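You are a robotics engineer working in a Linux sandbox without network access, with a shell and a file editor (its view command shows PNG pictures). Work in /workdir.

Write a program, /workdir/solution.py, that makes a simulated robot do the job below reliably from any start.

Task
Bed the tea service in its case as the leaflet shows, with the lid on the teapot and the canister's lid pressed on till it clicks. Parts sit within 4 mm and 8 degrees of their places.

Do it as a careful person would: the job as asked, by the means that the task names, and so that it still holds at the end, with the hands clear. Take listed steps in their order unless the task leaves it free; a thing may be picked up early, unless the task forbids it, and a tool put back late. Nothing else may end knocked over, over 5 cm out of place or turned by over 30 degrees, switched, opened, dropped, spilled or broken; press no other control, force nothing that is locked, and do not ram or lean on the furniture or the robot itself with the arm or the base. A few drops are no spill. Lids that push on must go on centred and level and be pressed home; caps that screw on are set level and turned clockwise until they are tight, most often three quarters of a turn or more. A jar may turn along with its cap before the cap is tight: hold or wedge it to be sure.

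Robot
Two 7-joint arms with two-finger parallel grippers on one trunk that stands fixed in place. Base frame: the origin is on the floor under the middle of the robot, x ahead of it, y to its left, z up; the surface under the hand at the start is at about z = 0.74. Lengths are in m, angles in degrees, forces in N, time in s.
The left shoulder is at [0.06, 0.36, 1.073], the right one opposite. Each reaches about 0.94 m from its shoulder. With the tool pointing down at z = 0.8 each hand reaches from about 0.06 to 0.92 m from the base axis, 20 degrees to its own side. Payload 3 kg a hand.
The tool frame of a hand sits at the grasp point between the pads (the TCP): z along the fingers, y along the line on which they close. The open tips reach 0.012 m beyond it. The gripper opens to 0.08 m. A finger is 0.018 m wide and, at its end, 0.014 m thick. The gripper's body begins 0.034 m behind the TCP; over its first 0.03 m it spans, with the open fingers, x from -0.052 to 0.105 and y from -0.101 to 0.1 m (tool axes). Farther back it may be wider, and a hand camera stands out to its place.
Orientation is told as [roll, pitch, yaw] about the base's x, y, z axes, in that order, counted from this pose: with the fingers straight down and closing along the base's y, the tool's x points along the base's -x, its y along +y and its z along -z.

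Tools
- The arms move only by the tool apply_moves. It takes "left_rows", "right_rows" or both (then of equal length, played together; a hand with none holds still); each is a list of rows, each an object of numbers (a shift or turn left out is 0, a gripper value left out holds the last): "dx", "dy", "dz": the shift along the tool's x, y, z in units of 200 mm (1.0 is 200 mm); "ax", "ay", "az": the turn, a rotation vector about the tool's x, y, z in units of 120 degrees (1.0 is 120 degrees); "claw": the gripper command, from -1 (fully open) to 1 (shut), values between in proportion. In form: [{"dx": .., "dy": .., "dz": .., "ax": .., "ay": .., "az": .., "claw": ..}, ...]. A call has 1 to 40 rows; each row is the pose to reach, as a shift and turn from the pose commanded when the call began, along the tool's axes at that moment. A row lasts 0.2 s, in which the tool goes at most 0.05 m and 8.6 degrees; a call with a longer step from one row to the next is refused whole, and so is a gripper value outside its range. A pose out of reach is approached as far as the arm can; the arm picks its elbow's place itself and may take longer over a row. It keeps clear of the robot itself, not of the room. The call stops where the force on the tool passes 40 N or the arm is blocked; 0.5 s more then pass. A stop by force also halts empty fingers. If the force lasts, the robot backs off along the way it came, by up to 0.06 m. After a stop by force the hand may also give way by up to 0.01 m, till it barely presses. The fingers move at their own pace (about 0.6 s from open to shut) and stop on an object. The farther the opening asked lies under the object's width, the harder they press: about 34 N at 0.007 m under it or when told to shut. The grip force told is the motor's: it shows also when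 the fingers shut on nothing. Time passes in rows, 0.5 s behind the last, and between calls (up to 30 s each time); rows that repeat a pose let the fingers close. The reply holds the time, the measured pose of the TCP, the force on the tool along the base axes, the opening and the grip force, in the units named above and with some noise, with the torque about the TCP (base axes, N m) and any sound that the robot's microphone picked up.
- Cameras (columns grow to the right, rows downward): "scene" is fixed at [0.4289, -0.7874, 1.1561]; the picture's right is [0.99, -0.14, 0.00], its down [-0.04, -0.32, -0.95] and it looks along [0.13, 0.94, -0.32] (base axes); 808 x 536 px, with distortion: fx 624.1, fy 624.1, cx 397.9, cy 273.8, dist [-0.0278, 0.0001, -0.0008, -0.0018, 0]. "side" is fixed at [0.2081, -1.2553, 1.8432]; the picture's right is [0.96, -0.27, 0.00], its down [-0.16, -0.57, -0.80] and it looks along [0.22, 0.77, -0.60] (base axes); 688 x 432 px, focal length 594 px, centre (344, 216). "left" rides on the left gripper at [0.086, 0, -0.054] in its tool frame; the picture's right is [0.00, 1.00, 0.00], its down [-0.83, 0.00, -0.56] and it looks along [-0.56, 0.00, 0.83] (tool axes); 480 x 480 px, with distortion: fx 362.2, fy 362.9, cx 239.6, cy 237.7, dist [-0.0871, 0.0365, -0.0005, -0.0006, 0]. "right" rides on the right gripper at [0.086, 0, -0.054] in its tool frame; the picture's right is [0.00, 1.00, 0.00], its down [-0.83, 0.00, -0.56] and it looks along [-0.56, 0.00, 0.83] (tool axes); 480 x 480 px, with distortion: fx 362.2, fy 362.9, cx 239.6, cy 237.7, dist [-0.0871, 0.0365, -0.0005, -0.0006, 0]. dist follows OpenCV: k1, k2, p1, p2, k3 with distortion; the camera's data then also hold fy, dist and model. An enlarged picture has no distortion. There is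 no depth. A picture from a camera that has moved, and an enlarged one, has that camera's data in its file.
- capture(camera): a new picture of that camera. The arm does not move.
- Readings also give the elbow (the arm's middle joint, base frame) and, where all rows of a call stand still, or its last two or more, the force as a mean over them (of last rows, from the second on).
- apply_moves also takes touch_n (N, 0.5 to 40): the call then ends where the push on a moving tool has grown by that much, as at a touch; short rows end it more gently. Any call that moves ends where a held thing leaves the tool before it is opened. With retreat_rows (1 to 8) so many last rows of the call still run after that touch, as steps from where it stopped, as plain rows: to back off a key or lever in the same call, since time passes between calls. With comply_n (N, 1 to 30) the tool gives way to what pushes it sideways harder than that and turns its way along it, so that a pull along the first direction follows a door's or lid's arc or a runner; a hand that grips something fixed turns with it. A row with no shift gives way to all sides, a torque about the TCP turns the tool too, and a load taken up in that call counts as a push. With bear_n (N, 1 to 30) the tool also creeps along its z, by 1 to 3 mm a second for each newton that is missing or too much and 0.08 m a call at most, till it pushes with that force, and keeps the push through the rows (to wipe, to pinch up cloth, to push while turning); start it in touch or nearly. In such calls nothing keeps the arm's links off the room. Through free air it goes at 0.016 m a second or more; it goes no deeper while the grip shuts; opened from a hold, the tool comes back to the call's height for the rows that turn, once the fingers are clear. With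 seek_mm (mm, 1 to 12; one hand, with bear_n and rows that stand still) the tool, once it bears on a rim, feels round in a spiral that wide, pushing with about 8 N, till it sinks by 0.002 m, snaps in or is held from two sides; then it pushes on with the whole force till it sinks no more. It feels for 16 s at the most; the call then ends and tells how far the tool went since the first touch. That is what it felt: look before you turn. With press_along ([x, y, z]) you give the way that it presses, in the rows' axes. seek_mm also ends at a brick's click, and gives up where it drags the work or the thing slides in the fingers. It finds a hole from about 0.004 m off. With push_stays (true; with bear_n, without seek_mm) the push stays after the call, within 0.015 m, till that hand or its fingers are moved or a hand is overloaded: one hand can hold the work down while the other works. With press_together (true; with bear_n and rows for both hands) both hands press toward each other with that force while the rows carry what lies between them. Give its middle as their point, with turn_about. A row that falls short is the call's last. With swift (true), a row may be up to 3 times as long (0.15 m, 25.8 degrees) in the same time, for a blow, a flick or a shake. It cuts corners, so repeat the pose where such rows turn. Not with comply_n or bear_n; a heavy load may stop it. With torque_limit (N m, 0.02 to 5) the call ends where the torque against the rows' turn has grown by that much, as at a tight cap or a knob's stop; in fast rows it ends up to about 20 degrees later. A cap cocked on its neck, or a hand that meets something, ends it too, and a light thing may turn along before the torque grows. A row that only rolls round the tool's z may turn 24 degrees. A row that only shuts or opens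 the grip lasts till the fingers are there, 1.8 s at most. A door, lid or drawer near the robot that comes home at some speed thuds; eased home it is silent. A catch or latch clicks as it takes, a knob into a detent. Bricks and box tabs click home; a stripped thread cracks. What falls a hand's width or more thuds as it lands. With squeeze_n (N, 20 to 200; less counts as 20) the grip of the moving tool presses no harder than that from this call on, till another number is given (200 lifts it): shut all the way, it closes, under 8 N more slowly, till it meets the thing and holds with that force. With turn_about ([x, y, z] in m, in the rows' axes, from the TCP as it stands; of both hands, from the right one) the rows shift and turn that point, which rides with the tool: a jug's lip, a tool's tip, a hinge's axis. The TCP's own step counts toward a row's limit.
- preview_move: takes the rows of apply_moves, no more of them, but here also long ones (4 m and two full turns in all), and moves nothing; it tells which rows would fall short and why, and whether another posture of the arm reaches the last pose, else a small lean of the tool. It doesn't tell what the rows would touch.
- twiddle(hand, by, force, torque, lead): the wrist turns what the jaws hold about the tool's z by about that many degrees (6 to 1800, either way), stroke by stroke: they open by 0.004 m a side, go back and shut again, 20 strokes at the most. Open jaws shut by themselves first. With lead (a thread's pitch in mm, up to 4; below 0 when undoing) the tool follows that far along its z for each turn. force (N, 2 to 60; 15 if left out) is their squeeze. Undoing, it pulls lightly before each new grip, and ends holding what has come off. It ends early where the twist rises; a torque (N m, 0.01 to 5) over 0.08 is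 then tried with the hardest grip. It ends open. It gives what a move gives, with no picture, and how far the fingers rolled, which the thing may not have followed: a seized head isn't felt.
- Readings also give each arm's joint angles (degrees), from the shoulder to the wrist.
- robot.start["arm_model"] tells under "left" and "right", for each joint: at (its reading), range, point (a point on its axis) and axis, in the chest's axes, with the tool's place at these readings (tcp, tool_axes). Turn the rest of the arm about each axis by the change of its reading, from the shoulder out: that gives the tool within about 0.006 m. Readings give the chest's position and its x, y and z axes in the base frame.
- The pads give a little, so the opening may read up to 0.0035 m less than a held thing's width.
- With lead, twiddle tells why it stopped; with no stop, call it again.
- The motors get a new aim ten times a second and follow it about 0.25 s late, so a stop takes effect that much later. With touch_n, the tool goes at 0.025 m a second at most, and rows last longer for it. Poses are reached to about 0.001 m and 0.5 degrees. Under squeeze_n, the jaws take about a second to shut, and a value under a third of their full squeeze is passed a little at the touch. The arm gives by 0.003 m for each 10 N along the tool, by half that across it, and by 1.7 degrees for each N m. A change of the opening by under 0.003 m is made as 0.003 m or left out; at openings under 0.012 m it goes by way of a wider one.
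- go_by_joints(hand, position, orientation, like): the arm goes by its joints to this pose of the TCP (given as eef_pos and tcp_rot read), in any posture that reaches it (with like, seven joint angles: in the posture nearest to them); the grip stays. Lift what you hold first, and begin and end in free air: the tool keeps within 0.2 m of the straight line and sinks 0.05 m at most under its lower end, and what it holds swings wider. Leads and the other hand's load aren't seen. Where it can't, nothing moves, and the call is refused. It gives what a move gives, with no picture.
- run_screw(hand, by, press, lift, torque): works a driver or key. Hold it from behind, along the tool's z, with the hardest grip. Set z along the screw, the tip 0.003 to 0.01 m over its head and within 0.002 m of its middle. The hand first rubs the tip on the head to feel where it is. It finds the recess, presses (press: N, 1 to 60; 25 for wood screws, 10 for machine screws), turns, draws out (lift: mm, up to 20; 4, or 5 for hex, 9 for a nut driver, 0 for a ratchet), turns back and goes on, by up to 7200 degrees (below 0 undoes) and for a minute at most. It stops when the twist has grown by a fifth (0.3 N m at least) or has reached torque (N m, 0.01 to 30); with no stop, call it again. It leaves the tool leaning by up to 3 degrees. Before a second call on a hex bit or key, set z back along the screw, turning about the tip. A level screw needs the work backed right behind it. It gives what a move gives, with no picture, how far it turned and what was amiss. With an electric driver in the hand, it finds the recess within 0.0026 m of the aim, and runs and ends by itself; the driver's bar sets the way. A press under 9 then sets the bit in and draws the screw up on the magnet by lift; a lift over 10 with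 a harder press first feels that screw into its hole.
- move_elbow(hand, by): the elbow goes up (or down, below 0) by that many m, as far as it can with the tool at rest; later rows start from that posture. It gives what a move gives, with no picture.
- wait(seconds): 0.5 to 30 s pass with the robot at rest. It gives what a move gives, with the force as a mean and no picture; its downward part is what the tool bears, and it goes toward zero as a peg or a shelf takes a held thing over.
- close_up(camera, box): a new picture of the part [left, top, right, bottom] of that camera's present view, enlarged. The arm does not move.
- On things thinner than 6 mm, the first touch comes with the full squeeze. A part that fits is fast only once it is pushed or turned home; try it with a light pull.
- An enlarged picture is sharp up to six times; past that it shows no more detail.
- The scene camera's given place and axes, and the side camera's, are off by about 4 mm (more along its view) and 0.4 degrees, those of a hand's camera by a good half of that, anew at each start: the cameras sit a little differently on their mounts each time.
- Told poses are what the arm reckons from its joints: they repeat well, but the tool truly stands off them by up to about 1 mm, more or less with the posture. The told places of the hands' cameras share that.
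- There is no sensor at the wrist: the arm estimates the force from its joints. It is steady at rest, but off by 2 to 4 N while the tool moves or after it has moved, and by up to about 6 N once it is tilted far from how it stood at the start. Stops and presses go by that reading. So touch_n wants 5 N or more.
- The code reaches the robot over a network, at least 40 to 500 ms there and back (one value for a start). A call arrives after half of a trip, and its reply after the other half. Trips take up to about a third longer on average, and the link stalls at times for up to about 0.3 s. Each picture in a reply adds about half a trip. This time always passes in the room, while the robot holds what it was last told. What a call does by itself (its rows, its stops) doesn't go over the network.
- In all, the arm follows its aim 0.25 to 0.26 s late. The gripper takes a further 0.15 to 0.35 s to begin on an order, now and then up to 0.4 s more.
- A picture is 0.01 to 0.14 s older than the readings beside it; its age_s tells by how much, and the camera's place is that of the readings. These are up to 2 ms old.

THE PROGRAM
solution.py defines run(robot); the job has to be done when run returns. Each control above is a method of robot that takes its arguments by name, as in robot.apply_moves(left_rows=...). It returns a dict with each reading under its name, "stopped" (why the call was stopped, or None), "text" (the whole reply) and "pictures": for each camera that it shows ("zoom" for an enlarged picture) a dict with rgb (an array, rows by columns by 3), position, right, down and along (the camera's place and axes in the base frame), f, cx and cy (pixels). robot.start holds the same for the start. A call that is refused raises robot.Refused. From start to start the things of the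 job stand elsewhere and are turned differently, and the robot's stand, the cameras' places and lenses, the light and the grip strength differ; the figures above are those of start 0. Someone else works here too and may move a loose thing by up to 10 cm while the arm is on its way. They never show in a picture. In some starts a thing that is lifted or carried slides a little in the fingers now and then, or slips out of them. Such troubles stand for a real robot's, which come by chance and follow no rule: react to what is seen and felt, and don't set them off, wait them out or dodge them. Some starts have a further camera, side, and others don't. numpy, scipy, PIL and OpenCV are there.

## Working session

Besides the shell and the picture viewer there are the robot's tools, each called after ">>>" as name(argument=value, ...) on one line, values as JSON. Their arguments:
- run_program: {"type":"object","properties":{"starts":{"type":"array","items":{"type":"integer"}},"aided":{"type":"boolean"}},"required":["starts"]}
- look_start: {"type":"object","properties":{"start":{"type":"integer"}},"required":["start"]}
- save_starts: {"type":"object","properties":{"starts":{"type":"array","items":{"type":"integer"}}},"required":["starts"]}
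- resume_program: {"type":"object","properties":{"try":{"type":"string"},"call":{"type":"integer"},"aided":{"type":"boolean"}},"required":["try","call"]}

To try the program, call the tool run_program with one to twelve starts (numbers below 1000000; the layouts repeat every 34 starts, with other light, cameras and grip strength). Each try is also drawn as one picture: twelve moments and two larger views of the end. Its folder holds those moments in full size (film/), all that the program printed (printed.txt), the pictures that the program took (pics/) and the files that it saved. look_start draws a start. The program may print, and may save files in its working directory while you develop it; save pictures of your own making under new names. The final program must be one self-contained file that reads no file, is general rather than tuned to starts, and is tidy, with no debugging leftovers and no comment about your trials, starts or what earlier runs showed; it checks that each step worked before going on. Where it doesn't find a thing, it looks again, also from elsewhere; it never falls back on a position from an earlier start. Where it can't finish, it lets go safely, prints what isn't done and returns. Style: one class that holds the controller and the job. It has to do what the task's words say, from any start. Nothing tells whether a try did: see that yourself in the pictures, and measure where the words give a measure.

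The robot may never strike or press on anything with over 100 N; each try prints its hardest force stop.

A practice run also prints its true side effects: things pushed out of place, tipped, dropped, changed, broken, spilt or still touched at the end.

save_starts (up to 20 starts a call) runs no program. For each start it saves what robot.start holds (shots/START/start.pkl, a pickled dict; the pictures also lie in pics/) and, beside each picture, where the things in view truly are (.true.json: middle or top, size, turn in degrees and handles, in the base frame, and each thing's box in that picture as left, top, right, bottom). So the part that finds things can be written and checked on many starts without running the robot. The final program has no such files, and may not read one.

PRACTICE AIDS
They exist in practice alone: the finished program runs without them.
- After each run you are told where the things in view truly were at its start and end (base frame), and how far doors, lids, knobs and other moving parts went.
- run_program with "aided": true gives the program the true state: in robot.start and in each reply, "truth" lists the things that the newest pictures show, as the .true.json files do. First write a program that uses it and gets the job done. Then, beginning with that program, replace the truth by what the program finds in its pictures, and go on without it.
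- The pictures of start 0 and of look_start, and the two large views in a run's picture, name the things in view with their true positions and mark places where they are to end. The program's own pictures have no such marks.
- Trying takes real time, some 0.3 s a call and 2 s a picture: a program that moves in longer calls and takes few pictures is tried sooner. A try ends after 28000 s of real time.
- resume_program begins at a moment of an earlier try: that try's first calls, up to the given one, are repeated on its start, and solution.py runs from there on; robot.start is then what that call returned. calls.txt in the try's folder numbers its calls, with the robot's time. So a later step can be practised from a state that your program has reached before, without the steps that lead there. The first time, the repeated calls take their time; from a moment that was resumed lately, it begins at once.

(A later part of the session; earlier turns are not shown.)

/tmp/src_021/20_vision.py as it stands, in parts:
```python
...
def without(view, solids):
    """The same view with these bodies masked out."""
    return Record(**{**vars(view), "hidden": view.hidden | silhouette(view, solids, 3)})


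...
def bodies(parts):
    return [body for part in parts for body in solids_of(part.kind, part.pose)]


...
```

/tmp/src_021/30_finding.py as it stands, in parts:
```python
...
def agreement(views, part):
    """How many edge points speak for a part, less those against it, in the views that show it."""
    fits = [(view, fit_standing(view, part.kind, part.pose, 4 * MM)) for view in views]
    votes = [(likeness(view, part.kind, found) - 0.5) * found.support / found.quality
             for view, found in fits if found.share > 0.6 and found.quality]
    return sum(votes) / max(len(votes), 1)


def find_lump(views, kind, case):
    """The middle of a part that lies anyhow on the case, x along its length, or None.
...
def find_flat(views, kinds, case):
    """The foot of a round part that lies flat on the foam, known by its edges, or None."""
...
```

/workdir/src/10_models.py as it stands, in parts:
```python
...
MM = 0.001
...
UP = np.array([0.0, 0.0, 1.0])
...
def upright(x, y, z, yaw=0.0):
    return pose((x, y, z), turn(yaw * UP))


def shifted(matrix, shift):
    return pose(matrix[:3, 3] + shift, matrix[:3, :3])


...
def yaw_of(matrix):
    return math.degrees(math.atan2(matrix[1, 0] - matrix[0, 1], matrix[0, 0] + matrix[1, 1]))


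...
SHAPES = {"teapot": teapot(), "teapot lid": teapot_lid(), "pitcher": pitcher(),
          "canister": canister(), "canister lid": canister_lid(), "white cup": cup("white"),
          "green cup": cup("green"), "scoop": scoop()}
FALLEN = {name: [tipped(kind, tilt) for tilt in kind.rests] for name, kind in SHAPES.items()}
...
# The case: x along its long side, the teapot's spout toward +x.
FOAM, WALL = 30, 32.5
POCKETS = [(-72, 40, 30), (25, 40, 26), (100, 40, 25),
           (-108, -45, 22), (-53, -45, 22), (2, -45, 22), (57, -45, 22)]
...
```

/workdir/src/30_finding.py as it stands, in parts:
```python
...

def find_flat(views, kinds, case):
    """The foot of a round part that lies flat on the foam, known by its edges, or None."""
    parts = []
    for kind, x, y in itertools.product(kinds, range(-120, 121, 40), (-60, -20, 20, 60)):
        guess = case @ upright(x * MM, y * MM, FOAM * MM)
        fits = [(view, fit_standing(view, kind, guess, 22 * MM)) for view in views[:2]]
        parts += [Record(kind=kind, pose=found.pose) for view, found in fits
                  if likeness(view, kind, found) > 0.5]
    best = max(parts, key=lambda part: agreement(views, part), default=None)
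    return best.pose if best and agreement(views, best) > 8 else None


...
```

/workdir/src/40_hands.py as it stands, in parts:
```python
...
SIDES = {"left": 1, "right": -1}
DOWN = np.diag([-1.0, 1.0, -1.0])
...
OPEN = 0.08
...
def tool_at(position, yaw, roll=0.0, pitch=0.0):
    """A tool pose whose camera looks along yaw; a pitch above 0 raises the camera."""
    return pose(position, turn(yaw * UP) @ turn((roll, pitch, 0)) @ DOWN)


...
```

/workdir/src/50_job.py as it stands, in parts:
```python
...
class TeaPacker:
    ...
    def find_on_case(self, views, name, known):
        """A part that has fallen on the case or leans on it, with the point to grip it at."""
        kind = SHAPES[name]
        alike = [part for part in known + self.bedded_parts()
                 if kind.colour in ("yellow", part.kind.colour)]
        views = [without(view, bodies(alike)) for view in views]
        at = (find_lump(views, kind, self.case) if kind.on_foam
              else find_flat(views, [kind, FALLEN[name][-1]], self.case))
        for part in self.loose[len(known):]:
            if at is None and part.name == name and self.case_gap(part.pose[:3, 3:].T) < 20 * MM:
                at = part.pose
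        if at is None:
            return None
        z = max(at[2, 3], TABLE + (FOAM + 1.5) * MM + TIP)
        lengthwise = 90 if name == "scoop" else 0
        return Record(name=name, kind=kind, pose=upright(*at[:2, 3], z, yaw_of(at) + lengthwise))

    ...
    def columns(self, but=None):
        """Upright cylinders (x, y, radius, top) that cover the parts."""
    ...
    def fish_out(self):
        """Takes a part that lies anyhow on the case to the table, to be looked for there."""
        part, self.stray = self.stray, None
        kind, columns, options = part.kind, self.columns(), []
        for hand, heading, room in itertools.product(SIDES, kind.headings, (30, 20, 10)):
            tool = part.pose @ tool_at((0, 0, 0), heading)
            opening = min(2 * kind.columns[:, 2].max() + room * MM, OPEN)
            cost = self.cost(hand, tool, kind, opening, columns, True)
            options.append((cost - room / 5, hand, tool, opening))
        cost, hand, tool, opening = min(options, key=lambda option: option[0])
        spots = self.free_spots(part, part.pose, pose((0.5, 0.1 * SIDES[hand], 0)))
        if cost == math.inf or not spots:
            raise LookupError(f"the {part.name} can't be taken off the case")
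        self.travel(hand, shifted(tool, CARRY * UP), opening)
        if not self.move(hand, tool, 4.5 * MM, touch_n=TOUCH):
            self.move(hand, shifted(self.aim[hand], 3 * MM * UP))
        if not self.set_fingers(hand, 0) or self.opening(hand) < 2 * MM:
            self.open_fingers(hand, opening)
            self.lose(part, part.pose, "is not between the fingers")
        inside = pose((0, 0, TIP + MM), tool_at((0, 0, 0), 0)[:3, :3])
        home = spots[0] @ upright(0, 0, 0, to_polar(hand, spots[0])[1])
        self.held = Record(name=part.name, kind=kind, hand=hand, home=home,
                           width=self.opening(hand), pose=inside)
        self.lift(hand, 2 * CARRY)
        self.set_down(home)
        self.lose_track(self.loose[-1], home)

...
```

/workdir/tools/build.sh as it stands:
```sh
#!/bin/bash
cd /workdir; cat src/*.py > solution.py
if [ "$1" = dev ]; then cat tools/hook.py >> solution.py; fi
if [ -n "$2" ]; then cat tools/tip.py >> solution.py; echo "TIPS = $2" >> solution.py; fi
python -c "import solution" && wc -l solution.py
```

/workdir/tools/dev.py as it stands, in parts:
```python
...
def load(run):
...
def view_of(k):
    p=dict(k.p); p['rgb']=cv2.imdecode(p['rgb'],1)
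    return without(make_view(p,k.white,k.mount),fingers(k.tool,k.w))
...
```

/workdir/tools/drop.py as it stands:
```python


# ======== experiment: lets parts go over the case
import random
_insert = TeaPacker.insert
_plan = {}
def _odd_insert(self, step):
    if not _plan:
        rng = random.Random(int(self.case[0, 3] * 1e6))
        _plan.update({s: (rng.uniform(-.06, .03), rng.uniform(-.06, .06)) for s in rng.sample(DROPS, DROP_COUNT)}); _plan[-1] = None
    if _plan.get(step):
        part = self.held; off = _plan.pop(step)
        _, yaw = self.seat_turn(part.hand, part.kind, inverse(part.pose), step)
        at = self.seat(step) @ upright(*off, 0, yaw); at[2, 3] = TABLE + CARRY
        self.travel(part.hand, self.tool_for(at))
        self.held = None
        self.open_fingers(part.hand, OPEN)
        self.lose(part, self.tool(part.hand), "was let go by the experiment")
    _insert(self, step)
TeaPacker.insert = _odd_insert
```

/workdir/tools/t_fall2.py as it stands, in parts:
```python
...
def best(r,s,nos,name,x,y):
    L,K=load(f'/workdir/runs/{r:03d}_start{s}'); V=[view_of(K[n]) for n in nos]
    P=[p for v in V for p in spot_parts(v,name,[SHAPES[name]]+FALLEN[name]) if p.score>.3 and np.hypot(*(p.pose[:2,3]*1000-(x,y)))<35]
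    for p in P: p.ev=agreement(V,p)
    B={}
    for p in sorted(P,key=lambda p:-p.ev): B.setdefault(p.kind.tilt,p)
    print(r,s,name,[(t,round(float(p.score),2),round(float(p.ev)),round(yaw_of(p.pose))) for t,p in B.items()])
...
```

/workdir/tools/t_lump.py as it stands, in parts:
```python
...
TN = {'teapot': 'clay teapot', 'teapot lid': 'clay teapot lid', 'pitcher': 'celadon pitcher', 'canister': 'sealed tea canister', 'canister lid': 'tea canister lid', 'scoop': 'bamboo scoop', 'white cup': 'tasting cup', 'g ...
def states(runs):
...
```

```bash
cd /workdir; tools/build.sh; grep -n -A14 "let go by the experiment" runs/024_start53/log.txt | head -34 | cut -c1-230; cat tools/t_lump.py; cat tools/dev.py; cat tools/show.py
```

```text
1590 solution.py
63:Trying again: the canister lid was let go by the experiment
64-243 look_again: #47 missing ['canister lid'] last ('green cup', 0.65, '[670.7, -105.7, 740.0] y0.0 t0.0', ' ERR[0.7, 0.3, -0.5] tt0')
65-243 Trying fish_out canister lid #47 [546.6, 36.6, 783.7] y170.0 t0.0 off ([5.0, -0.0, 20.0], 113, 151.0)
66-262 follow_held: #48 False canister lid q0.18 t0.1 chg[-0.4, 2.7, -0.1] ERR[-5.9, -15.1, 11.2] tt135 TRUEIN[4.0, 16.0, 18.0] w0.0106
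67-268 play: left ok=False miss[-0.2, -0.7, 26.6] F[0.6, 0.0, -0.7] w0.0106 {'touch_n': 7.0} stopped in row 9 (left hand): the force on the tool changed by as much as was asked; the commanded pose now lies on the row's line, as fa
68-286 look_again: #51 missing [] last ('canister lid@180', 0.87, '[599.8, 8.0, 740.0] y-0.0 t0.0', '')
69-286 plan: == step 4 canister lid@180 at [599.8, 8.0, 740.0] y-0.0 t0.0 -> right cost 37.5 polar [0.65, 34.28, 0.76, 70.72, 0.0, -30.0] spot False
70-304 follow_part: #52 True canister lid@180 q0.83 sh1.00 d[-0.2, 0.8, 0.0] t0.0
71-312 follow_held: #53 True canister lid q0.67 t0.1 chg[-0.1, -0.6, -0.0] ERR[0.5, 0.4, 0.3] tt180 TRUEIN[5.0, -0.0, 9.0] w0.0479
72-312 righting_spot: [345.5, -207.2, 807.2] y-163.7 t119.9 tool [0.335, 26.565, 0.798, -85.0, -0.0, 90.0] want 150
73-320 follow_held: #54 True canister lid q0.62 t120.0 chg[0.7, 1.4, -0.1] ERR[1.0, 0.5, 0.1] tt60 TRUEIN[6.0, 0.0, 10.0] w0.0479
74-334 look_again: #55 missing [] last ('canister lid', 0.91, '[379.7, -215.3, 740.0] y0.0 t0.0', ' ERR[1.7, 0.7, 0.5] tt0')
75-334 plan: == step 4 canister lid at [379.7, -215.3, 740.0] y0.0 t0.0 -> right cost 0.4 polar [0.35, 24.35, 0.75, -24.35, 0.0, 0.0] spot False
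76-337 follow_part: #56 True canister lid q0.79 sh1.00 d[-0.6, 1.1, 0.0] t0.0 ERR[1.0, -0.1, 0.5] tt0
77-342 follow_part: #57 True canister lid q0.91 sh1.00 d[-0.5, 0.2, 0.0] t0.0 ERR[1.0, -0.3, 0.5] tt0
--
150:Trying again: the scoop was let go by the experiment
151-600 look_again: #106 missing ['scoop'] last []
152-600 Trying fish_out scoop #106 [387.9, -64.4, 783.7] y102.2 t0.0 off ([1.0, 3.0, 4.0], 2, 99.0)
153-617 follow_held: #107 False scoop q0.12 t0.2 chg[2.0, -2.6, -0.1] ERR[1.4, 0.6, 2.1] tt4 dy-90 TRUEIN[2.0, -0.0, 7.0] w0.0255
154-624 play: right ok=False miss[0.1, -0.1, 5.8] F[-1.9, -0.5, 0.6] w0.0255 {'touch_n': 7.0} stopped in row 17 (right hand): the force on the tool changed by as much as was asked; the commanded pose now lies on the row's line, as
155-628 look_again: #108 missing [] last ('scoop', 0.89, '[509.0, -180.0, 740.0] y111.6 t0.0', ' ERR[-0.0, 1.0, 0.0] tt0 dy-0')
156-628 plan: == step 9 scoop at [509.0, -180.0, 740.0] y111.6 t0.0 -> right cost 3.4 polar [0.48, 21.85, 0.76, -45.27, 0.0, 0.0] spot False
157-631 follow_part: #109 True scoop q1.00 sh1.00 d[0.1, -0.1, 0.0] t0.0 ERR[0.0, 0.9, 0.0] tt0 dy-0
158-636 follow_part: #110 True scoop q0.92 sh1.00 d[0.6, 0.5, 0.0] t0.0 ERR[-0.1, 0.4, 0.0] tt0 dy-0
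159-639 follow_held: #111 True scoop q0.81 t0.1 chg[-0.3, -0.1, 0.4] ERR[0.0, 0.6, -0.0] tt0 dy-0 TRUEIN[0.0, -1.0, 13.0] w0.0251
160-642 follow_held: #112 True scoop q0.73 t0.2 chg[-0.6, 0.2, 0.1] ERR[1.0, 0.2, -0.7] tt0 dy0 TRUEIN[1.0, 0.0, 13.0] w0.0251
161-642 follow_case: #112 True case q1.00 sh0.11 d[0.4, 0.6, -0.1] t0.0 ERR[0.3, 0.4, 0.4] tt0 dy0
162-645 follow_held: #113 True scoop q0.80 t0.3 chg[0.2, 0.2, -0.2] ERR[0.6, 0.1, 0.3] tt0 dy0 TRUEIN[0.0, 0.0, 13.0] w0.0251
163-645 follow_case: #113 True case q1.00 sh0.06 d[0.3, -0.2, 0.1] t0.0 ERR[0.5, 0.2, 0.6] tt0 dy0
164-650 follow_case: #114 True case q0.94 sh0.10 d[0.0, -0.8, -0.0] t0.0 ERR[0.6, 0.4, 0.5] tt0 dy0
from dev import *
TN = {'teapot': 'clay teapot', 'teapot lid': 'clay teapot lid', 'pitcher': 'celadon pitcher', 'canister': 'sealed tea canister', 'canister lid': 'tea canister lid', 'scoop': 'bamboo scoop', 'white cup': 'tasting cup', 'green cup': 'tasting cup'}
def states(runs):
  for run in runs:
    for d in sorted(glob.glob(f'/workdir/runs/{int(run):03d}_*')):
        L,K=load(d)
        for i,e in enumerate(L):
            if e[0]!='state': continue
            _,no,case,missing,bedded,loose,leaflet=e
            n=0
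            for f in L[i+2:]:
                if f[0]=='look': n+=1
                if f[0]=='state' or f[0]=='enter' and f[1] in('plan','read_heading','follow_held','take_stock') or n==3: break
            parts=[Record(kind=SHAPES[STEPS[s][0]],pose=case@at) for s,at in bedded.items()]+[Record(kind=KIND(k),pose=p) for k,p in loose]
            yield Record(d=d[14:],no=no,case=case,missing=missing,parts=parts,looks=[K[no+j] for j in range(n) if no+j in K],bedded=bedded)
if __name__=='__main__':
  for s in states(sys.argv[1:]):
    if len(s.looks)<2: continue
    views=[view_of(k) for k in s.looks]
    for name in set(s.missing):
        kind=SHAPES[name]
        if not kind.on_foam: continue
        r=find_lump([without(v,bodies(p for p in s.parts if kind.colour in('yellow',p.kind.colour))) for v in views],kind,s.case)
        T=[t for k in s.looks for t in k.truth if t['name']==TN[name]]
        T=[t for t in T if t['centre'][2]>.7685 and all(np.linalg.norm(p.pose[:2,3]-t['centre'][:2])>.004 or p.kind.colour!=SHAPES[name].colour or name=='teapot lid' for p in s.parts)]
        if r is None: print(s.d,s.no,name,'none', 'MISSED '+str(T[0]['centre'])+str(T[0]['tilt']) if T else ''); continue
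        t=min(T,key=lambda t:np.linalg.norm(r[:3,3]-t['centre'])) if T else None
        print(s.d,s.no,name,(np.round((r[:3,3]-t['centre'])*1000),t['centre'][2],t['tilt'],round(wrap(yaw_of(r)-t['yaw'],180)) if name in('teapot','scoop') else '') if t else 'FALSE')
import glob,pickle,sys,numpy as np,cv2
sys.path.insert(0,'/workdir/tools')
exec(''.join(open(f).read() for f in sorted(glob.glob('/workdir/src/*.py'))))
def overlay(view,items,crop=None,k=3,size=None):
    im=np.clip(view.rgb*(150/np.median(view.rgb)),0,255).astype(np.uint8); im[view.hidden>0]//=2
    im=cv2.resize(im,None,fx=k,fy=k,interpolation=cv2.INTER_CUBIC); allp=[]
    for kind,at in items:
        e=edges_in_view(view,kind,at)
        if not len(e.points): continue
        sc=scale_at(view,place(at,kind.grip*UP)); fine=max(.5*MM*sc,1); o,s=seek_edges(view,e,2*fine); allp.append(e.pixels)
        for p,oo,ss in zip(e.pixels,o,s):
            c=(0,255,0) if abs(oo)<fine and ss>.04 else (255,255,0) if abs(oo)<fine and ss>.02 else (255,0,255)
            cv2.circle(im,tuple(int(round(v)) for v in (p+.5)*k-.5),max(1,k//2),c,-1)
    if crop and allp:
        P=np.vstack(allp); c=(P.min(0)+P.max(0))/2; w=min(239,np.ptp(P,axis=0).max()*.5*crop); c=np.clip(c,w,480-w)
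        a=((c-w)*k).astype(int); b=((c+w)*k).astype(int); im=im[a[1]:b[1],a[0]:b[0]]
    if size: im=cv2.resize(im,(size,size),interpolation=cv2.INTER_AREA)
    return np.ascontiguousarray(im)
def label(im,t):
    for i,l in enumerate(t.split('\n')): cv2.putText(im,l,(3,14+14*i),0,.45,(0,0,0),3); cv2.putText(im,l,(3,14+14*i),0,.45,(255,255,255),1)
    return im
def sheet(tiles,cols,name='/workdir/view/m.png'):
    tiles=list(tiles)
    while len(tiles)%cols: tiles.append(np.zeros_like(tiles[0]))
    cv2.imwrite(name,np.vstack([np.hstack(tiles[i:i+cols]) for i in range(0,len(tiles),cols)])[...,::-1])
def R0pose(last,h): return pose(last[h+'_eef_pos'],Rotation.from_euler('xyz',last[h+'_tcp_rot'],degrees=True).as_matrix()@np.diag([-1.,1,-1]))
def fingers_dev(T,w):
    out=[]
    for s in(-1,1):
        y=w/2/MM
        out+=[place(T,block((-9.5,9.5),(s*(y-.5),s*(y+15)),(-9,12.5))),place(T,np.vstack([block((-10,10),(s*(y+6),s*(y+15)),(-6,)),block((-11,11),(s*(y+11),s*(y+28)),(-30,-45))]))]
    return out
def load(run):
    d=glob.glob(f'/workdir/runs/{run:03d}_*')[0] if isinstance(run,int) else run
    L=pickle.load(open(d+'/log.pkl','rb')); looks={}; 
    for e in L:
        if e[0]=='look':
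            _,no,hand,p,white,mount,tool,w,truth,t=e
            looks[no]=Record(no=no,hand=hand,p=p,white=white,mount=mount,tool=tool,w=w,truth=truth,t=t,fits=[],ctx=ctx)
        elif e[0]=='fit' and e[1] in looks: looks[e[1]].fits.append(Record(name=e[2],guess=e[3],pose=e[4],q=e[5],spread=e[6]))
        elif e[0]=='enter' and e[1]!='play': ctx=e[1]
        elif not looks: ctx=''
    return L,looks
def view_of(k):
    p=dict(k.p); p['rgb']=cv2.imdecode(p['rgb'],1)
    return without(make_view(p,k.white,k.mount),fingers(k.tool,k.w))
def KIND(n): return CASE if n=='case' else SHAPES[n] if '@' not in n else min(FALLEN[n.split('@')[0]],key=lambda k:abs(k.tilt-int(n.split('@')[1])))
def tile(view,kind,at,text='',size=450,crop=1.25,more=()):
    P=project(view,np.vstack(solids_of(kind,at))); c=(P.min(0)+P.max(0))/2; w=min(300,np.ptp(P,axis=0).max()*.5*crop)
    k=size/(2*w); M=np.array([[k,0,size/2-k*c[0]],[0,k,size/2-k*c[1]]])
    rgb=view.rgb*(135/np.median(view.rgb)); rgb[view.hidden>0]*=.6
    im=cv2.warpAffine(np.clip(rgb,0,255).astype(np.uint8),M,(size,size),flags=cv2.INTER_CUBIC)
    for kind,at in [(kind,at),*more]:
      e=edges_in_view(view,kind,at)
      if len(e.points):
        fine=max(.5*MM*scale_at(view,place(at,kind.grip*UP)),1); o,s=seek_edges(view,e,2*fine)
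        for p,oo,ss in zip(e.pixels,o,s):
            col=(0,255,0) if abs(oo)<fine and ss>.04 else (255,255,0) if abs(oo)<fine and ss>.02 else (255,0,255)
            cv2.circle(im,tuple(int(round(v*16)) for v in M@np.r_[p,1]),24,col,-1,cv2.LINE_AA,4)
    return label(im,text)
from dev import *
tiles=[]; cache={}
for a in sys.argv[1:]:
    if a.startswith('@'):
        r,s=a[1:].split(','); L,K=load(f'/workdir/runs/{int(r):03d}_start{s}'); tag=s; continue
    no,_,name=a.partition(':'); k=K[int(no)]; v=view_of(k)
    F=[f for f in k.fits if (f.name.startswith(name) if name else f.name!='case')]
    if not F or name=='raw':
        tiles.append(label(cv2.resize(cv2.imdecode(k.p['rgb'],1),(400,400)),f's{tag} #{no}')); continue
    f=max([g for g in F if g.name==F[0].name],key=lambda f:f.q)
    tiles.append(tile(v,KIND(f.name),f.pose,f's{tag} #{no} {f.name} q{f.q:.2f}',size=400))
sheet(tiles,4)
```

```bash
cd /workdir/tools; export OMP_NUM_THREADS=1; python - <<'EOF'
from dev import *
L,K=load('/workdir/runs/024_start53')
for n in range(44,60):
    c=[t for t in K[n].truth if t['name']=='tea service case']; l=[t for t in K[n].truth if t['name']=='tea canister lid']
    print(n,round(K[n].t),c and (c[0]['centre'],c[0]['yaw']),l and (l[0]['centre'],l[0]['tilt']))
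L,K=load('/workdir/runs/024_start52')
print([(e[1],e[3]) for e in L if e[0]=='state'][:3])
EOF
grep -n -A3 "lid was let go" ../runs/024_start52/log.txt | cut -c1-200; python show.py @24,53 45:raw 46:raw 47:raw 48:raw
```

```text
44 225 ([0.445, 0.08, 0.756], -95.0) ([0.723, 0.183, 0.832], 0)
45 232 ([0.445, 0.08, 0.756], -95.0) ([0.542, 0.037, 0.764], 113)
46 236 ([0.445, 0.08, 0.756], -95.0) ([0.542, 0.037, 0.764], 113)
47 243 ([0.445, 0.08, 0.756], -95.0) ([0.542, 0.037, 0.764], 113)
48 261 ([0.415, 0.061, 0.756], -81.0) ([0.606, 0.015, 0.82], 135)
49 272 [] []
50 277 [] []
51 286 [] []
52 304 [] []
53 312 ([0.415, 0.061, 0.756], -81.0) ([0.599, 0.009, 0.831], 180)
54 320 ([0.415, 0.061, 0.756], -81.0) ([0.351, -0.208, 0.89], 60)
55 334 ([0.415, 0.061, 0.756], -81.0) ([0.378, -0.216, 0.746], 0)
56 337 ([0.415, 0.061, 0.756], -81.0) ([0.378, -0.216, 0.746], 0)
57 342 ([0.415, 0.061, 0.756], -81.0) ([0.378, -0.216, 0.746], 0)
58 345 ([0.415, 0.061, 0.756], -81.0) ([0.378, -0.216, 0.832], 0)
59 347 ([0.415, 0.061, 0.756], -81.0) ([0.476, -0.022, 0.831], 0)
[(43, ['canister lid']), (56, ['canister lid']), (69, ['canister lid'])]
59:Trying again: the canister lid was let go by the experiment
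60-293 look_again: #45 missing ['canister lid'] last ('green cup', 0.7, '[726.4, -86.8, 740.0] y0.0 t0.0', ' ERR[-2.6, -2.8, -0.5] tt0')
61-316 take_stock: False views4 case [477.3, 15.5, 740.0] y84.1 t0.0 leaflet [890.0, -34.0, 740.0] y-105.0 t0.0 white cup:1.00 white cup:1.00 scoop:0.81 green cup:0.77 green cup:0.69 missing ['caniste
62-323 take_stock: False views5 case [477.3, 15.5, 740.0] y84.1 t0.0 leaflet [890.0, -34.0, 740.0] y-105.0 t0.0 white cup:1.00 white cup:1.00 scoop:0.58 green cup:0.70 green cup:0.70 missing ['caniste
```

View /workdir/view/m.png

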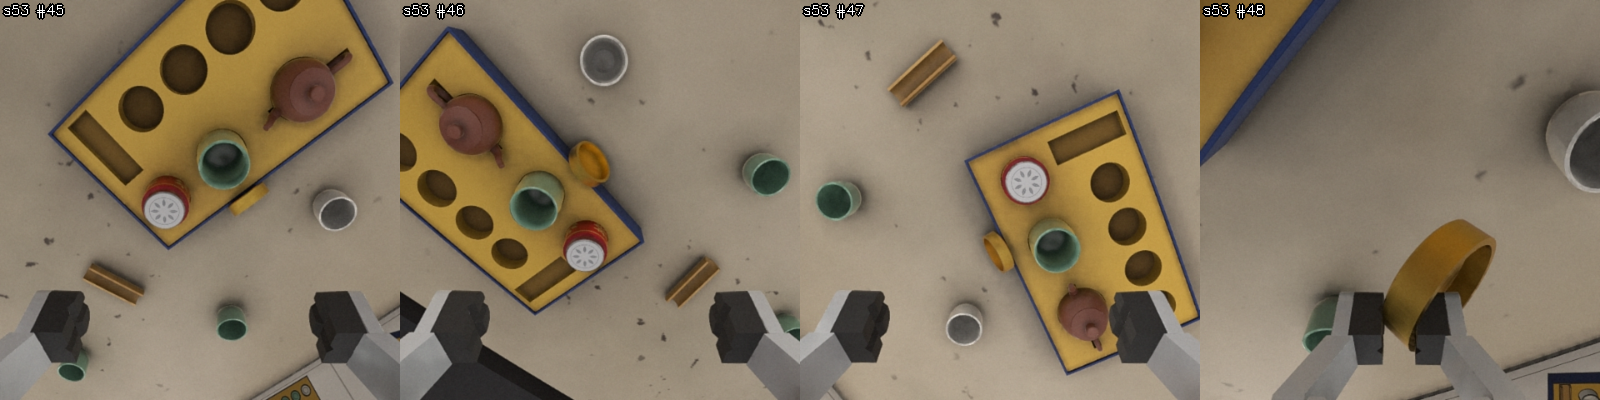

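```bash
cd /workdir/tools; export OMP_NUM_THREADS=1; python - <<'EOF'
from dev import *
for s,a,b in ((53,243,263),(41,247,270)):
  L,K=load(f'/workdir/runs/024_start{s}')
  for e in L:
    if e[0]=='play' and a<e[5]['t']<b:
        R=e[5]; h=e[1]; print(round(R['t'],1),h,np.round(e[3][:3,3]*1000),'yaw',round(yaw_of(e[3][:3,:3]@DOWN)),e[4],R[h+'_gripper_width'],R[h+'_wrist_force'],R['stopped'])
EOF
```

```text
243.1 left [ 512.  -13. 1010.] yaw 60 {} 0.0802 [0.1, -1.6, -2.9] None
251.5 left [547.  37. 869.] yaw -55 {} 0.0802 [-1.7, -0.4, -1.9] None
255.9 left [547.  37. 784.] yaw -55 {'touch_n': 7.0} 0.0802 [-0.4, 0.6, -2.7] None
257.5 left [547.  36. 784.] yaw -55 {} 0.0106 [0.9, -1.3, -1.5] None
259.5 left [546.  36. 923.] yaw -55 {} 0.0106 [-0.4, -2.3, -2.2] None
260.9 left [600.   0. 838.] yaw -34 {} 0.0106 [0.7, 0.5, -1.0] None
262.1 left [600.  -0. 838.] yaw -34 {} 0.0106 [0.0, -0.2, -1.9] None
257.1 left [674. 162. 869.] yaw -96 {} 0.0796 [0.4, 0.3, -0.2] None
261.4 left [674. 162. 784.] yaw -96 {'touch_n': 7.0} 0.0796 [0.0, 1.4, 0.9] None
263.5 left [674. 161. 785.] yaw -96 {} 0.0433 [-0.9, 1.9, 3.3] None
265.3 left [674. 161. 923.] yaw -96 {} 0.0429 [-0.3, 1.8, -1.6] None
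268.3 left [480. 300. 838.] yaw -8 {} 0.0429 [0.0, 0.1, 0.5] None
269.5 left [480. 300. 838.] yaw -8 {} 0.0429 [0.0, -0.1, 0.2] None
```

```bash
cd /workdir; cp -r src /tmp/src_024; python - <<'EOF'
def sub(path, old, new):
    s = open(path).read()
    assert s.count(old) == 1, (path, old, s.count(old))
    open(path, 'w').write(s.replace(old, new))
M, V, F, H, J = ['src/%s.py' % n for n in ('10_models', '20_vision', '30_finding', '40_hands', '50_job')]
sub(F, '''def find_flat(views, kinds, case):
    """The foot of a round part that lies flat on the foam, known by its edges, or None."""
''', '''def find_flat(views, kinds, case, level):
    """Where to grip a round part that lies flat at this level of the case, or None.
    It is known by its edges."""
''')
sub(F, 'guess = case @ upright(x * MM, y * MM, FOAM * MM)', 'guess = case @ upright(x * MM, y * MM, level * MM)')
sub(F, '''    return best.pose if best and agreement(views, best) > 8 else None
''', '''    if best is None or agreement(views, best) < 8:
        return None
    return shifted(best.pose, best.kind.height * UP)
''')
sub(M, 'FOAM, WALL = 30, 32.5\n', 'FOAM, WALL, TALL_PARTS = 30, 32.5, 66\n')
sub(J, '''        views = [without(view, bodies(alike)) for view in views]
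        at = (find_lump(views, kind, self.case) if kind.on_foam
              else find_flat(views, [kind, FALLEN[name][-1]], self.case))
''', '''        bare = [without(view, bodies(alike)) for view in views]
        if kind.on_foam:
            at = find_lump(bare, kind, self.case)
        else:
            flat = [kind, FALLEN[name][-1]]
            at = find_flat(bare, flat, self.case, FOAM)
            if at is None:
                at = find_flat(views, flat, self.case, TALL_PARTS)
''')
sub(J, '''        for hand, heading, room in itertools.product(SIDES, kind.headings, (30, 20, 10)):
            tool = part.pose @ tool_at((0, 0, 0), heading)
            opening = min(2 * kind.columns[:, 2].max() + room * MM, OPEN)
            cost = self.cost(hand, tool, kind, opening, columns, True)
            options.append((cost - room / 5, hand, tool, opening))
''', '''        widest = kind.columns[kind.columns[:, 2] == kind.columns[:, 2].max()]
        for hand, heading, (x, y, radius, _), room, in_case in itertools.product(
                SIDES, kind.headings, widest, (30, 20, 10), (False, True)):
            tool = part.pose @ tool_at((x, y, 0), heading)
            opening = min(2 * radius + room * MM, OPEN)
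            cost = self.cost(hand, tool, kind, opening, columns, in_case)
            cost += math.hypot(x, y) / (8 * MM) + 8 * in_case - room / 5
            options.append((cost, hand, tool, opening))
''')
EOF
cat > tools/t_flat.py <<'EOF'
from t_lump import *
from multiprocessing import Pool
def job(s):
    cv2.setNumThreads(0)
    name='canister lid'; kind=SHAPES[name]; views=[view_of(k) for k in s.looks]
    T=[t for k in s.looks for t in k.truth if t['name']==TN[name]]
    flat=[kind,FALLEN[name][-1]]; out=[s.d,s.no,len(views),T and (T[0]['centre'],T[0]['tilt'])]
    for V,level in (([without(v,bodies(s.parts)) for v in views],FOAM),(views,TALL_PARTS)):
        r=find_flat(V,flat,s.case,level)
        out.append(None if r is None else (np.round((r[:3,3]-T[0]['centre'])*1000).tolist() if T else 'FALSE'))
    return out
if __name__=='__main__':
    S=[s for s in states(sys.argv[1:]) if 'canister lid' in s.missing and len(s.looks)>1]
    S=[s for s in S if sum(t.d==s.d and t.no<s.no for t in S)<2]
    with Pool() as p:
        for r in p.map(job,S,1): print(*r)
EOF
cd tools; OMP_NUM_THREADS=1 python t_flat.py 20 24
```

```text
020_start10 38 3 ([0.714, 0.048, 0.764], 108) None None
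020_start10 41 3 ([0.714, 0.048, 0.764], 108) None None
020_start11 59 3 ([0.51, 0.209, 0.779], 6) [2.0, -1.0, 4.0] None
020_start12 42 3 ([0.542, -0.093, 0.793], 129) None None
020_start13 38 3 ([0.592, -0.024, 0.746], 180) None None
020_start14 55 3 ([0.624, 0.206, 0.776], 180) [-0.0, 1.0, 7.0] None
020_start14 59 3 ([0.39, 0.24, 0.746], 180) None None
020_start8 50 3 ([0.391, 0.213, 0.764], 113) None None
020_start8 54 3 ([0.391, 0.213, 0.764], 113) None None
020_start9 38 3 ([0.552, 0.029, 0.776], 180) [1.0, 0.0, 7.0] None
020_start9 42 3 ([0.39, 0.0, 0.746], 180) None None
024_start35 41 3 ([0.567, 0.102, 0.776], 0) [-1.0, -1.0, 7.0] None
024_start37 38 3 ([0.429, -0.133, 0.776], 0) [-0.0, 2.0, 7.0] None
024_start39 41 3 ([0.712, -0.078, 0.746], 180) None None
024_start39 48 3 ([0.385, -0.092, 0.746], 180) None None
024_start41 46 3 ([0.675, 0.161, 0.764], 112) None None
024_start41 50 3 ([0.496, 0.289, 0.746], 180) None None
024_start44 38 3 ([0.583, 0.023, 0.776], 180) [1.0, 1.0, 7.0] None
024_start44 42 3 ([0.418, 0.06, 0.746], 180) None None
024_start52 43 3 ([0.448, 0.081, 0.813], 6) None [0.0, -0.0, 6.0]
024_start52 56 3 ([0.448, 0.081, 0.813], 6) None [1.0, -1.0, 6.0]
024_start53 45 3 ([0.542, 0.037, 0.764], 113) None None
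024_start53 49 3 [] None None
```

```bash
cd /workdir; tools/build.sh dev; cat tools/drop.py >> solution.py; echo "DROPS, DROP_COUNT = [4,9], 2" >> solution.py; python -c "import solution"
```

```text
1712 solution.py
```

>>> run_program(starts=[35,36,52,53,42], aided=true)

```text
start 35: the program ran to its end; ended at 1839 s after 755 calls; force stops 1, the hardest at 40 N; side effects: none; picture: runs/025_start35/film.png
truly, at the start (base frame, m): tea service case middle [0.505, 0.115, 0.756], turned -1.0 degrees; clay teapot middle [0.769, 0.171, 0.762], turned -94.0 degrees; clay teapot lid middle [0.773, -0.085, 0.751], turned -59.0 degrees; celadon pitcher middle [0.696, -0.275, 0.768], turned 142.0 degrees; tasting cup middle [0.526, 0.282, 0.758], turned 139.0 degrees; tasting cup middle [0.506, -0.041, 0.758], turned 112.0 degrees; tasting cup middle [0.306, -0.046, 0.758], turned 167.0 degrees; tasting cup middle [0.521, 0.372, 0.758], turned 85.0 degrees; sealed tea canister middle [0.605, -0.266, 0.766], turned -85.0 degrees; bamboo scoop middle [0.726, 0.063, 0.748], turned -91.0 degrees; tea canister lid middle [0.627, 0.373, 0.746], turned 66.0 degrees
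truly, at the end (base frame, m): tea service case middle [0.507, 0.115, 0.756], turned -1.0 degrees; clay teapot middle [0.435, 0.156, 0.774], turned -1.0 degrees; clay teapot lid middle [0.436, 0.157, 0.8], turned -23.0 degrees; celadon pitcher middle [0.532, 0.155, 0.78], turned -159.0 degrees; tasting cup middle [0.563, 0.069, 0.77], turned 81.0 degrees; tasting cup middle [0.508, 0.07, 0.77], turned 23.0 degrees; tasting cup middle [0.454, 0.071, 0.77], turned -103.0 degrees; tasting cup middle [0.399, 0.071, 0.77], turned 54.0 degrees; sealed tea canister middle [0.608, 0.154, 0.778], turned 19.0 degrees; bamboo scoop middle [0.619, 0.073, 0.771], turned 0.0 degrees; tea canister lid middle [0.608, 0.154, 0.803], turned 164.0 degrees
Trying again: the teapot slipped out of the fingers
Trying again: the teapot can't be taken where it was seen
Trying again: the teapot can't be taken where it was seen
Trying again: the teapot can't be taken where it was seen
Trying again: the teapot can't be taken where it was seen
Trying again: the teapot can't be taken where it was seen
Trying again: the teapot can't be taken where it was seen
Trying again: the teapot can't be taken where it was seen
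Trying again: the teapot can't be taken where it was seen
Trying again: the canister lid was let go by the experiment
632 Trying fish_out canister lid #78 [547.4, 87.2, 783.7] y-1.0 t0.0 off ([0.0, -1.0, 8.0], 180, -136.0)
Trying again: the canister lid does not go in
Trying again: the green cup slipped out of the fingers
Trying again: the white cup slipped out of the fingers
Trying again: the scoop was let go by the experiment
1068 Trying fish_out scoop #147 [609.8, 44.4, 783.7] y167.4 t0.0 off ([1.0, 0.0, 6.0], 10, -13.0)
Trying again: the teapot can't be taken where it was seen
1144 Trying fish_out teapot #158 [680.1, 164.3, 783.7] y-89.1 t0.0 off ([-20.0, -2.0, 23.0], 180, -85.0)
Trying again: the teapot is not between the fingers
Trying again: the teapot slipped out of the fingers
Trying again: the teapot is not where it was
Trying again: the teapot has shifted
Trying again: the teapot is not between the fingers
Trying again: the teapot has shifted
Trying again: the teapot has shifted
Trying again: the teapot can't be taken where it was seen
Trying again: the teapot can't be taken where it was seen
Trying again: the teapot can't be taken where it was seen
Trying again: the teapot lid is not where it was

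start 36: the program ran to its end; ended at 1447 s after 559 calls; force stops 0; side effects: none; picture: runs/025_start36/film.png
truly, at the start (base frame, m): tea service case middle [0.543, 0.332, 0.756], turned 92.0 degrees; clay teapot middle [0.765, 0.505, 0.762], turned 163.0 degrees; clay teapot lid middle [0.767, -0.125, 0.751], turned 74.0 degrees; celadon pitcher middle [0.782, 0.003, 0.768], turned 58.0 degrees; tasting cup middle [0.597, 0.089, 0.758], turned -38.0 degrees; tasting cup middle [0.699, -0.089, 0.758], turned 157.0 degrees; tasting cup middle [0.817, 0.224, 0.758], turned -63.0 degrees; tasting cup middle [0.854, 0.087, 0.758], turned 113.0 degrees; sealed tea canister middle [0.577, -0.081, 0.766], turned 119.0 degrees; bamboo scoop middle [0.898, 0.35, 0.748], turned -138.0 degrees; tea canister lid middle [0.765, 0.344, 0.746], turned 175.0 degrees
truly, at the end (base frame, m): tea service case middle [0.543, 0.333, 0.756], turned 92.0 degrees; clay teapot middle [0.507, 0.257, 0.774], turned 94.0 degrees; clay teapot lid middle [0.506, 0.26, 0.8], turned 105.0 degrees; celadon pitcher middle [0.503, 0.356, 0.78], turned 166.0 degrees; tasting cup middle [0.593, 0.227, 0.77], turned -21.0 degrees; tasting cup middle [0.588, 0.337, 0.77], turned 175.0 degrees; tasting cup middle [0.59, 0.281, 0.77], turned -105.0 degrees; tasting cup middle [0.586, 0.391, 0.77], turned -170.0 degrees; sealed tea canister middle [0.499, 0.431, 0.778], turned 121.0 degrees; bamboo scoop middle [0.579, 0.446, 0.771], turned -88.0 degrees; tea canister lid middle [-0.051, 0.203, 0.052], turned 29.0 degrees
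Trying again: the canister lid was let go by the experiment
Trying again: the scoop was let go by the experiment
975 Trying fish_out scoop #141 [633.2, 474.4, 783.7] y93.8 t0.0 off ([-15.0, 1.0, 15.0], 34, 90.0)
Not done: the canister lid is not in its place.

start 52: the program ran to its end; ended at 627 s after 313 calls; force stops 1, the hardest at 40 N; side effects: none; picture: runs/025_start52/film.png
truly, at the start (base frame, m): tea service case middle [0.478, 0.015, 0.756], turned 84.0 degrees; clay teapot middle [0.571, 0.236, 0.762], turned -170.0 degrees; clay teapot lid middle [0.682, -0.15, 0.751], turned -82.0 degrees; celadon pitcher middle [0.541, -0.208, 0.768], turned -178.0 degrees; tasting cup middle [0.674, 0.269, 0.758], turned 6.0 degrees; tasting cup middle [0.392, -0.265, 0.758], turned 25.0 degrees; tasting cup middle [0.729, -0.084, 0.758], turned -65.0 degrees; tasting cup middle [0.595, 0.337, 0.758], turned -175.0 degrees; sealed tea canister middle [0.657, -0.299, 0.766], turned -106.0 degrees; bamboo scoop middle [0.754, 0.219, 0.748], turned -139.0 degrees; tea canister lid middle [0.789, 0.055, 0.746], turned 155.0 degrees
truly, at the end (base frame, m): tea service case middle [0.478, 0.017, 0.756], turned 84.0 degrees; clay teapot middle [0.431, -0.051, 0.774], turned 84.0 degrees; clay teapot lid middle [0.432, -0.05, 0.8], turned -43.0 degrees; celadon pitcher middle [0.441, 0.045, 0.78], turned -169.0 degrees; tasting cup middle [0.529, 0.069, 0.77], turned -30.0 degrees; tasting cup middle [0.517, -0.041, 0.77], turned 34.0 degrees; tasting cup middle [0.523, 0.014, 0.77], turned -101.0 degrees; tasting cup middle [0.512, -0.095, 0.77], turned 164.0 degrees; sealed tea canister middle [0.449, 0.12, 0.778], turned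 -52.0 degrees; bamboo scoop middle [0.53, 0.125, 0.771], turned -96.0 degrees; tea canister lid middle [0.449, 0.12, 0.803], turned 149.0 degrees
Trying again: the teapot lid is not between the fingers
Trying again: the canister lid is not where it was
Trying again: the canister lid was let go by the experiment
Trying again: the scoop was let go by the experiment
534 Trying fish_out scoop #87 [513.9, 104.2, 783.7] y91.7 t0.0 off ([-0.0, 3.0, 4.0], 45, -89.0)

start 53: the program ran to its end; ended at 975 s after 517 calls; force stops 0; side effects: none; picture: runs/025_start53/film.png
truly, at the start (base frame, m): tea service case middle [0.445, 0.08, 0.756], turned -95.0 degrees; clay teapot middle [0.627, 0.346, 0.762], turned -80.0 degrees; clay teapot lid middle [0.6, 0.024, 0.751], turned -110.0 degrees; celadon pitcher middle [0.803, -0.334, 0.768], turned 46.0 degrees; tasting cup middle [0.623, 0.097, 0.758], turned -174.0 degrees; tasting cup middle [0.67, -0.106, 0.758], turned 177.0 degrees; tasting cup middle [0.567, -0.342, 0.758], turned 156.0 degrees; tasting cup middle [0.724, 0.392, 0.758], turned -94.0 degrees; sealed tea canister middle [0.787, -0.009, 0.766], turned 109.0 degrees; bamboo scoop middle [0.517, -0.178, 0.748], turned 100.0 degrees; tea canister lid middle [0.723, 0.183, 0.746], turned -149.0 degrees
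truly, at the end (base frame, m): tea service case middle [0.445, 0.081, 0.756], turned -95.0 degrees; clay teapot middle [0.491, 0.152, 0.774], turned -94.0 degrees; clay teapot lid middle [0.491, 0.153, 0.8], turned -111.0 degrees; celadon pitcher middle [0.483, 0.053, 0.78], turned 86.0 degrees; tasting cup middle [0.396, 0.028, 0.77], turned -179.0 degrees; tasting cup middle [0.4, 0.082, 0.77], turned -128.0 degrees; tasting cup middle [0.405, 0.137, 0.77], turned 167.0 degrees; tasting cup middle [0.409, 0.192, 0.77], turned -99.0 degrees; sealed tea canister middle [0.478, -0.021, 0.778], turned 134.0 degrees; bamboo scoop middle [0.327, -0.026, 0.748], turned -2.0 degrees; tea canister lid middle [0.478, -0.021, 0.803], turned -120.0 degrees
Trying again: the canister lid was let go by the experiment
227 Trying fish_out canister lid #44 [396.1, -18.0, 783.7] y-95.2 t0.0 off ([1.0, 0.0, 8.0], 173, 55.0)
Trying again: the scoop was let go by the experiment
480 Trying fish_out scoop #88 [337.9, 4.8, 783.7] y62.9 t0.0 off ([16.0, -7.0, 17.0], 29, 72.0)
Trying again: the scoop slipped out of the fingers
Trying again: the scoop can't be taken where it was seen
Trying again: the scoop can't be taken where it was seen
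Trying again: the scoop can't be taken where it was seen
Trying again: the scoop can't be taken where it was seen
Trying again: the scoop can't be taken where it was seen
Trying again: the scoop can't be taken where it was seen
Trying again: the scoop can't be taken where it was seen
Trying again: the scoop can't be taken where it was seen
Trying again: the scoop can't be taken where it was seen
Trying again: the scoop can't be taken where it was seen
Trying again: the scoop can't be taken where it was seen
Trying again: the scoop can't be taken where it was seen
Trying again: the scoop can't be taken where it was seen
Trying again: the scoop can't be taken where it was seen
Trying again: the scoop can't be taken where it was seen
Trying again: the scoop can't be taken where it was seen
Trying again: the scoop can't be taken where it was seen
Trying again: the scoop can't be taken where it was seen
Trying again: the scoop can't be taken where it was seen
Trying again: the scoop can't be taken where it was seen
Trying again: the scoop can't be taken where it was seen
Trying again: the scoop can't be taken where it was seen
Not done: the scoop is not in its place.

start 42: the program ran to its end; ended at 769 s after 345 calls; force stops 0; side effects: none; picture: runs/025_start42/film.png
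truly, at the start (base frame, m): tea service case middle [0.441, 0.041, 0.756], turned 72.0 degrees; clay teapot middle [0.489, 0.286, 0.762], turned -60.0 degrees; clay teapot lid middle [0.616, -0.307, 0.751], turned -25.0 degrees; celadon pitcher middle [0.494, -0.233, 0.768], turned -20.0 degrees; tasting cup middle [0.683, 0.03, 0.758], turned -127.0 degrees; tasting cup middle [0.432, -0.345, 0.758], turned -61.0 degrees; tasting cup middle [0.681, -0.049, 0.758], turned 149.0 degrees; tasting cup middle [0.644, 0.369, 0.758], turned -79.0 degrees; sealed tea canister middle [0.553, -0.412, 0.766], turned 33.0 degrees; bamboo scoop middle [0.765, 0.177, 0.748], turned -154.0 degrees; tea canister lid middle [0.638, 0.21, 0.746], turned -159.0 degrees
truly, at the end (base frame, m): tea service case middle [0.445, 0.038, 0.756], turned 71.0 degrees; clay teapot middle [0.384, -0.018, 0.774], turned 69.0 degrees; clay teapot lid middle [0.383, -0.016, 0.8], turned 32.0 degrees; celadon pitcher middle [0.415, 0.075, 0.78], turned -9.0 degrees; tasting cup middle [0.506, 0.077, 0.77], turned -146.0 degrees; tasting cup middle [0.488, 0.025, 0.77], turned 10.0 degrees; tasting cup middle [0.469, -0.027, 0.77], turned 114.0 degrees; tasting cup middle [0.451, -0.079, 0.77], turned -113.0 degrees; sealed tea canister middle [0.441, 0.146, 0.778], turned 118.0 degrees; bamboo scoop middle [0.519, 0.13, 0.771], turned 70.0 degrees; tea canister lid middle [0.441, 0.146, 0.803], turned -62.0 degrees
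Trying again: the canister lid was let go by the experiment
271 Trying fish_out canister lid #40 [496.1, 164.5, 783.7] y72.2 t0.0 off ([-2.0, -0.0, 5.0], 172, -3.0)
Trying again: the scoop was let go by the experiment
597 Trying fish_out scoop #84 [477.9, 98.0, 795.9] y95.5 t0.0 off ([-23.0, 10.0, 1.0], 0, 72.0)
Trying again: the scoop can't be taken off the case
672 Trying fish_out scoop #97 [491.2, 92.7, 797.1] y72.8 t0.0 off ([-10.0, 5.0, 2.0], 0, 72.0)
```

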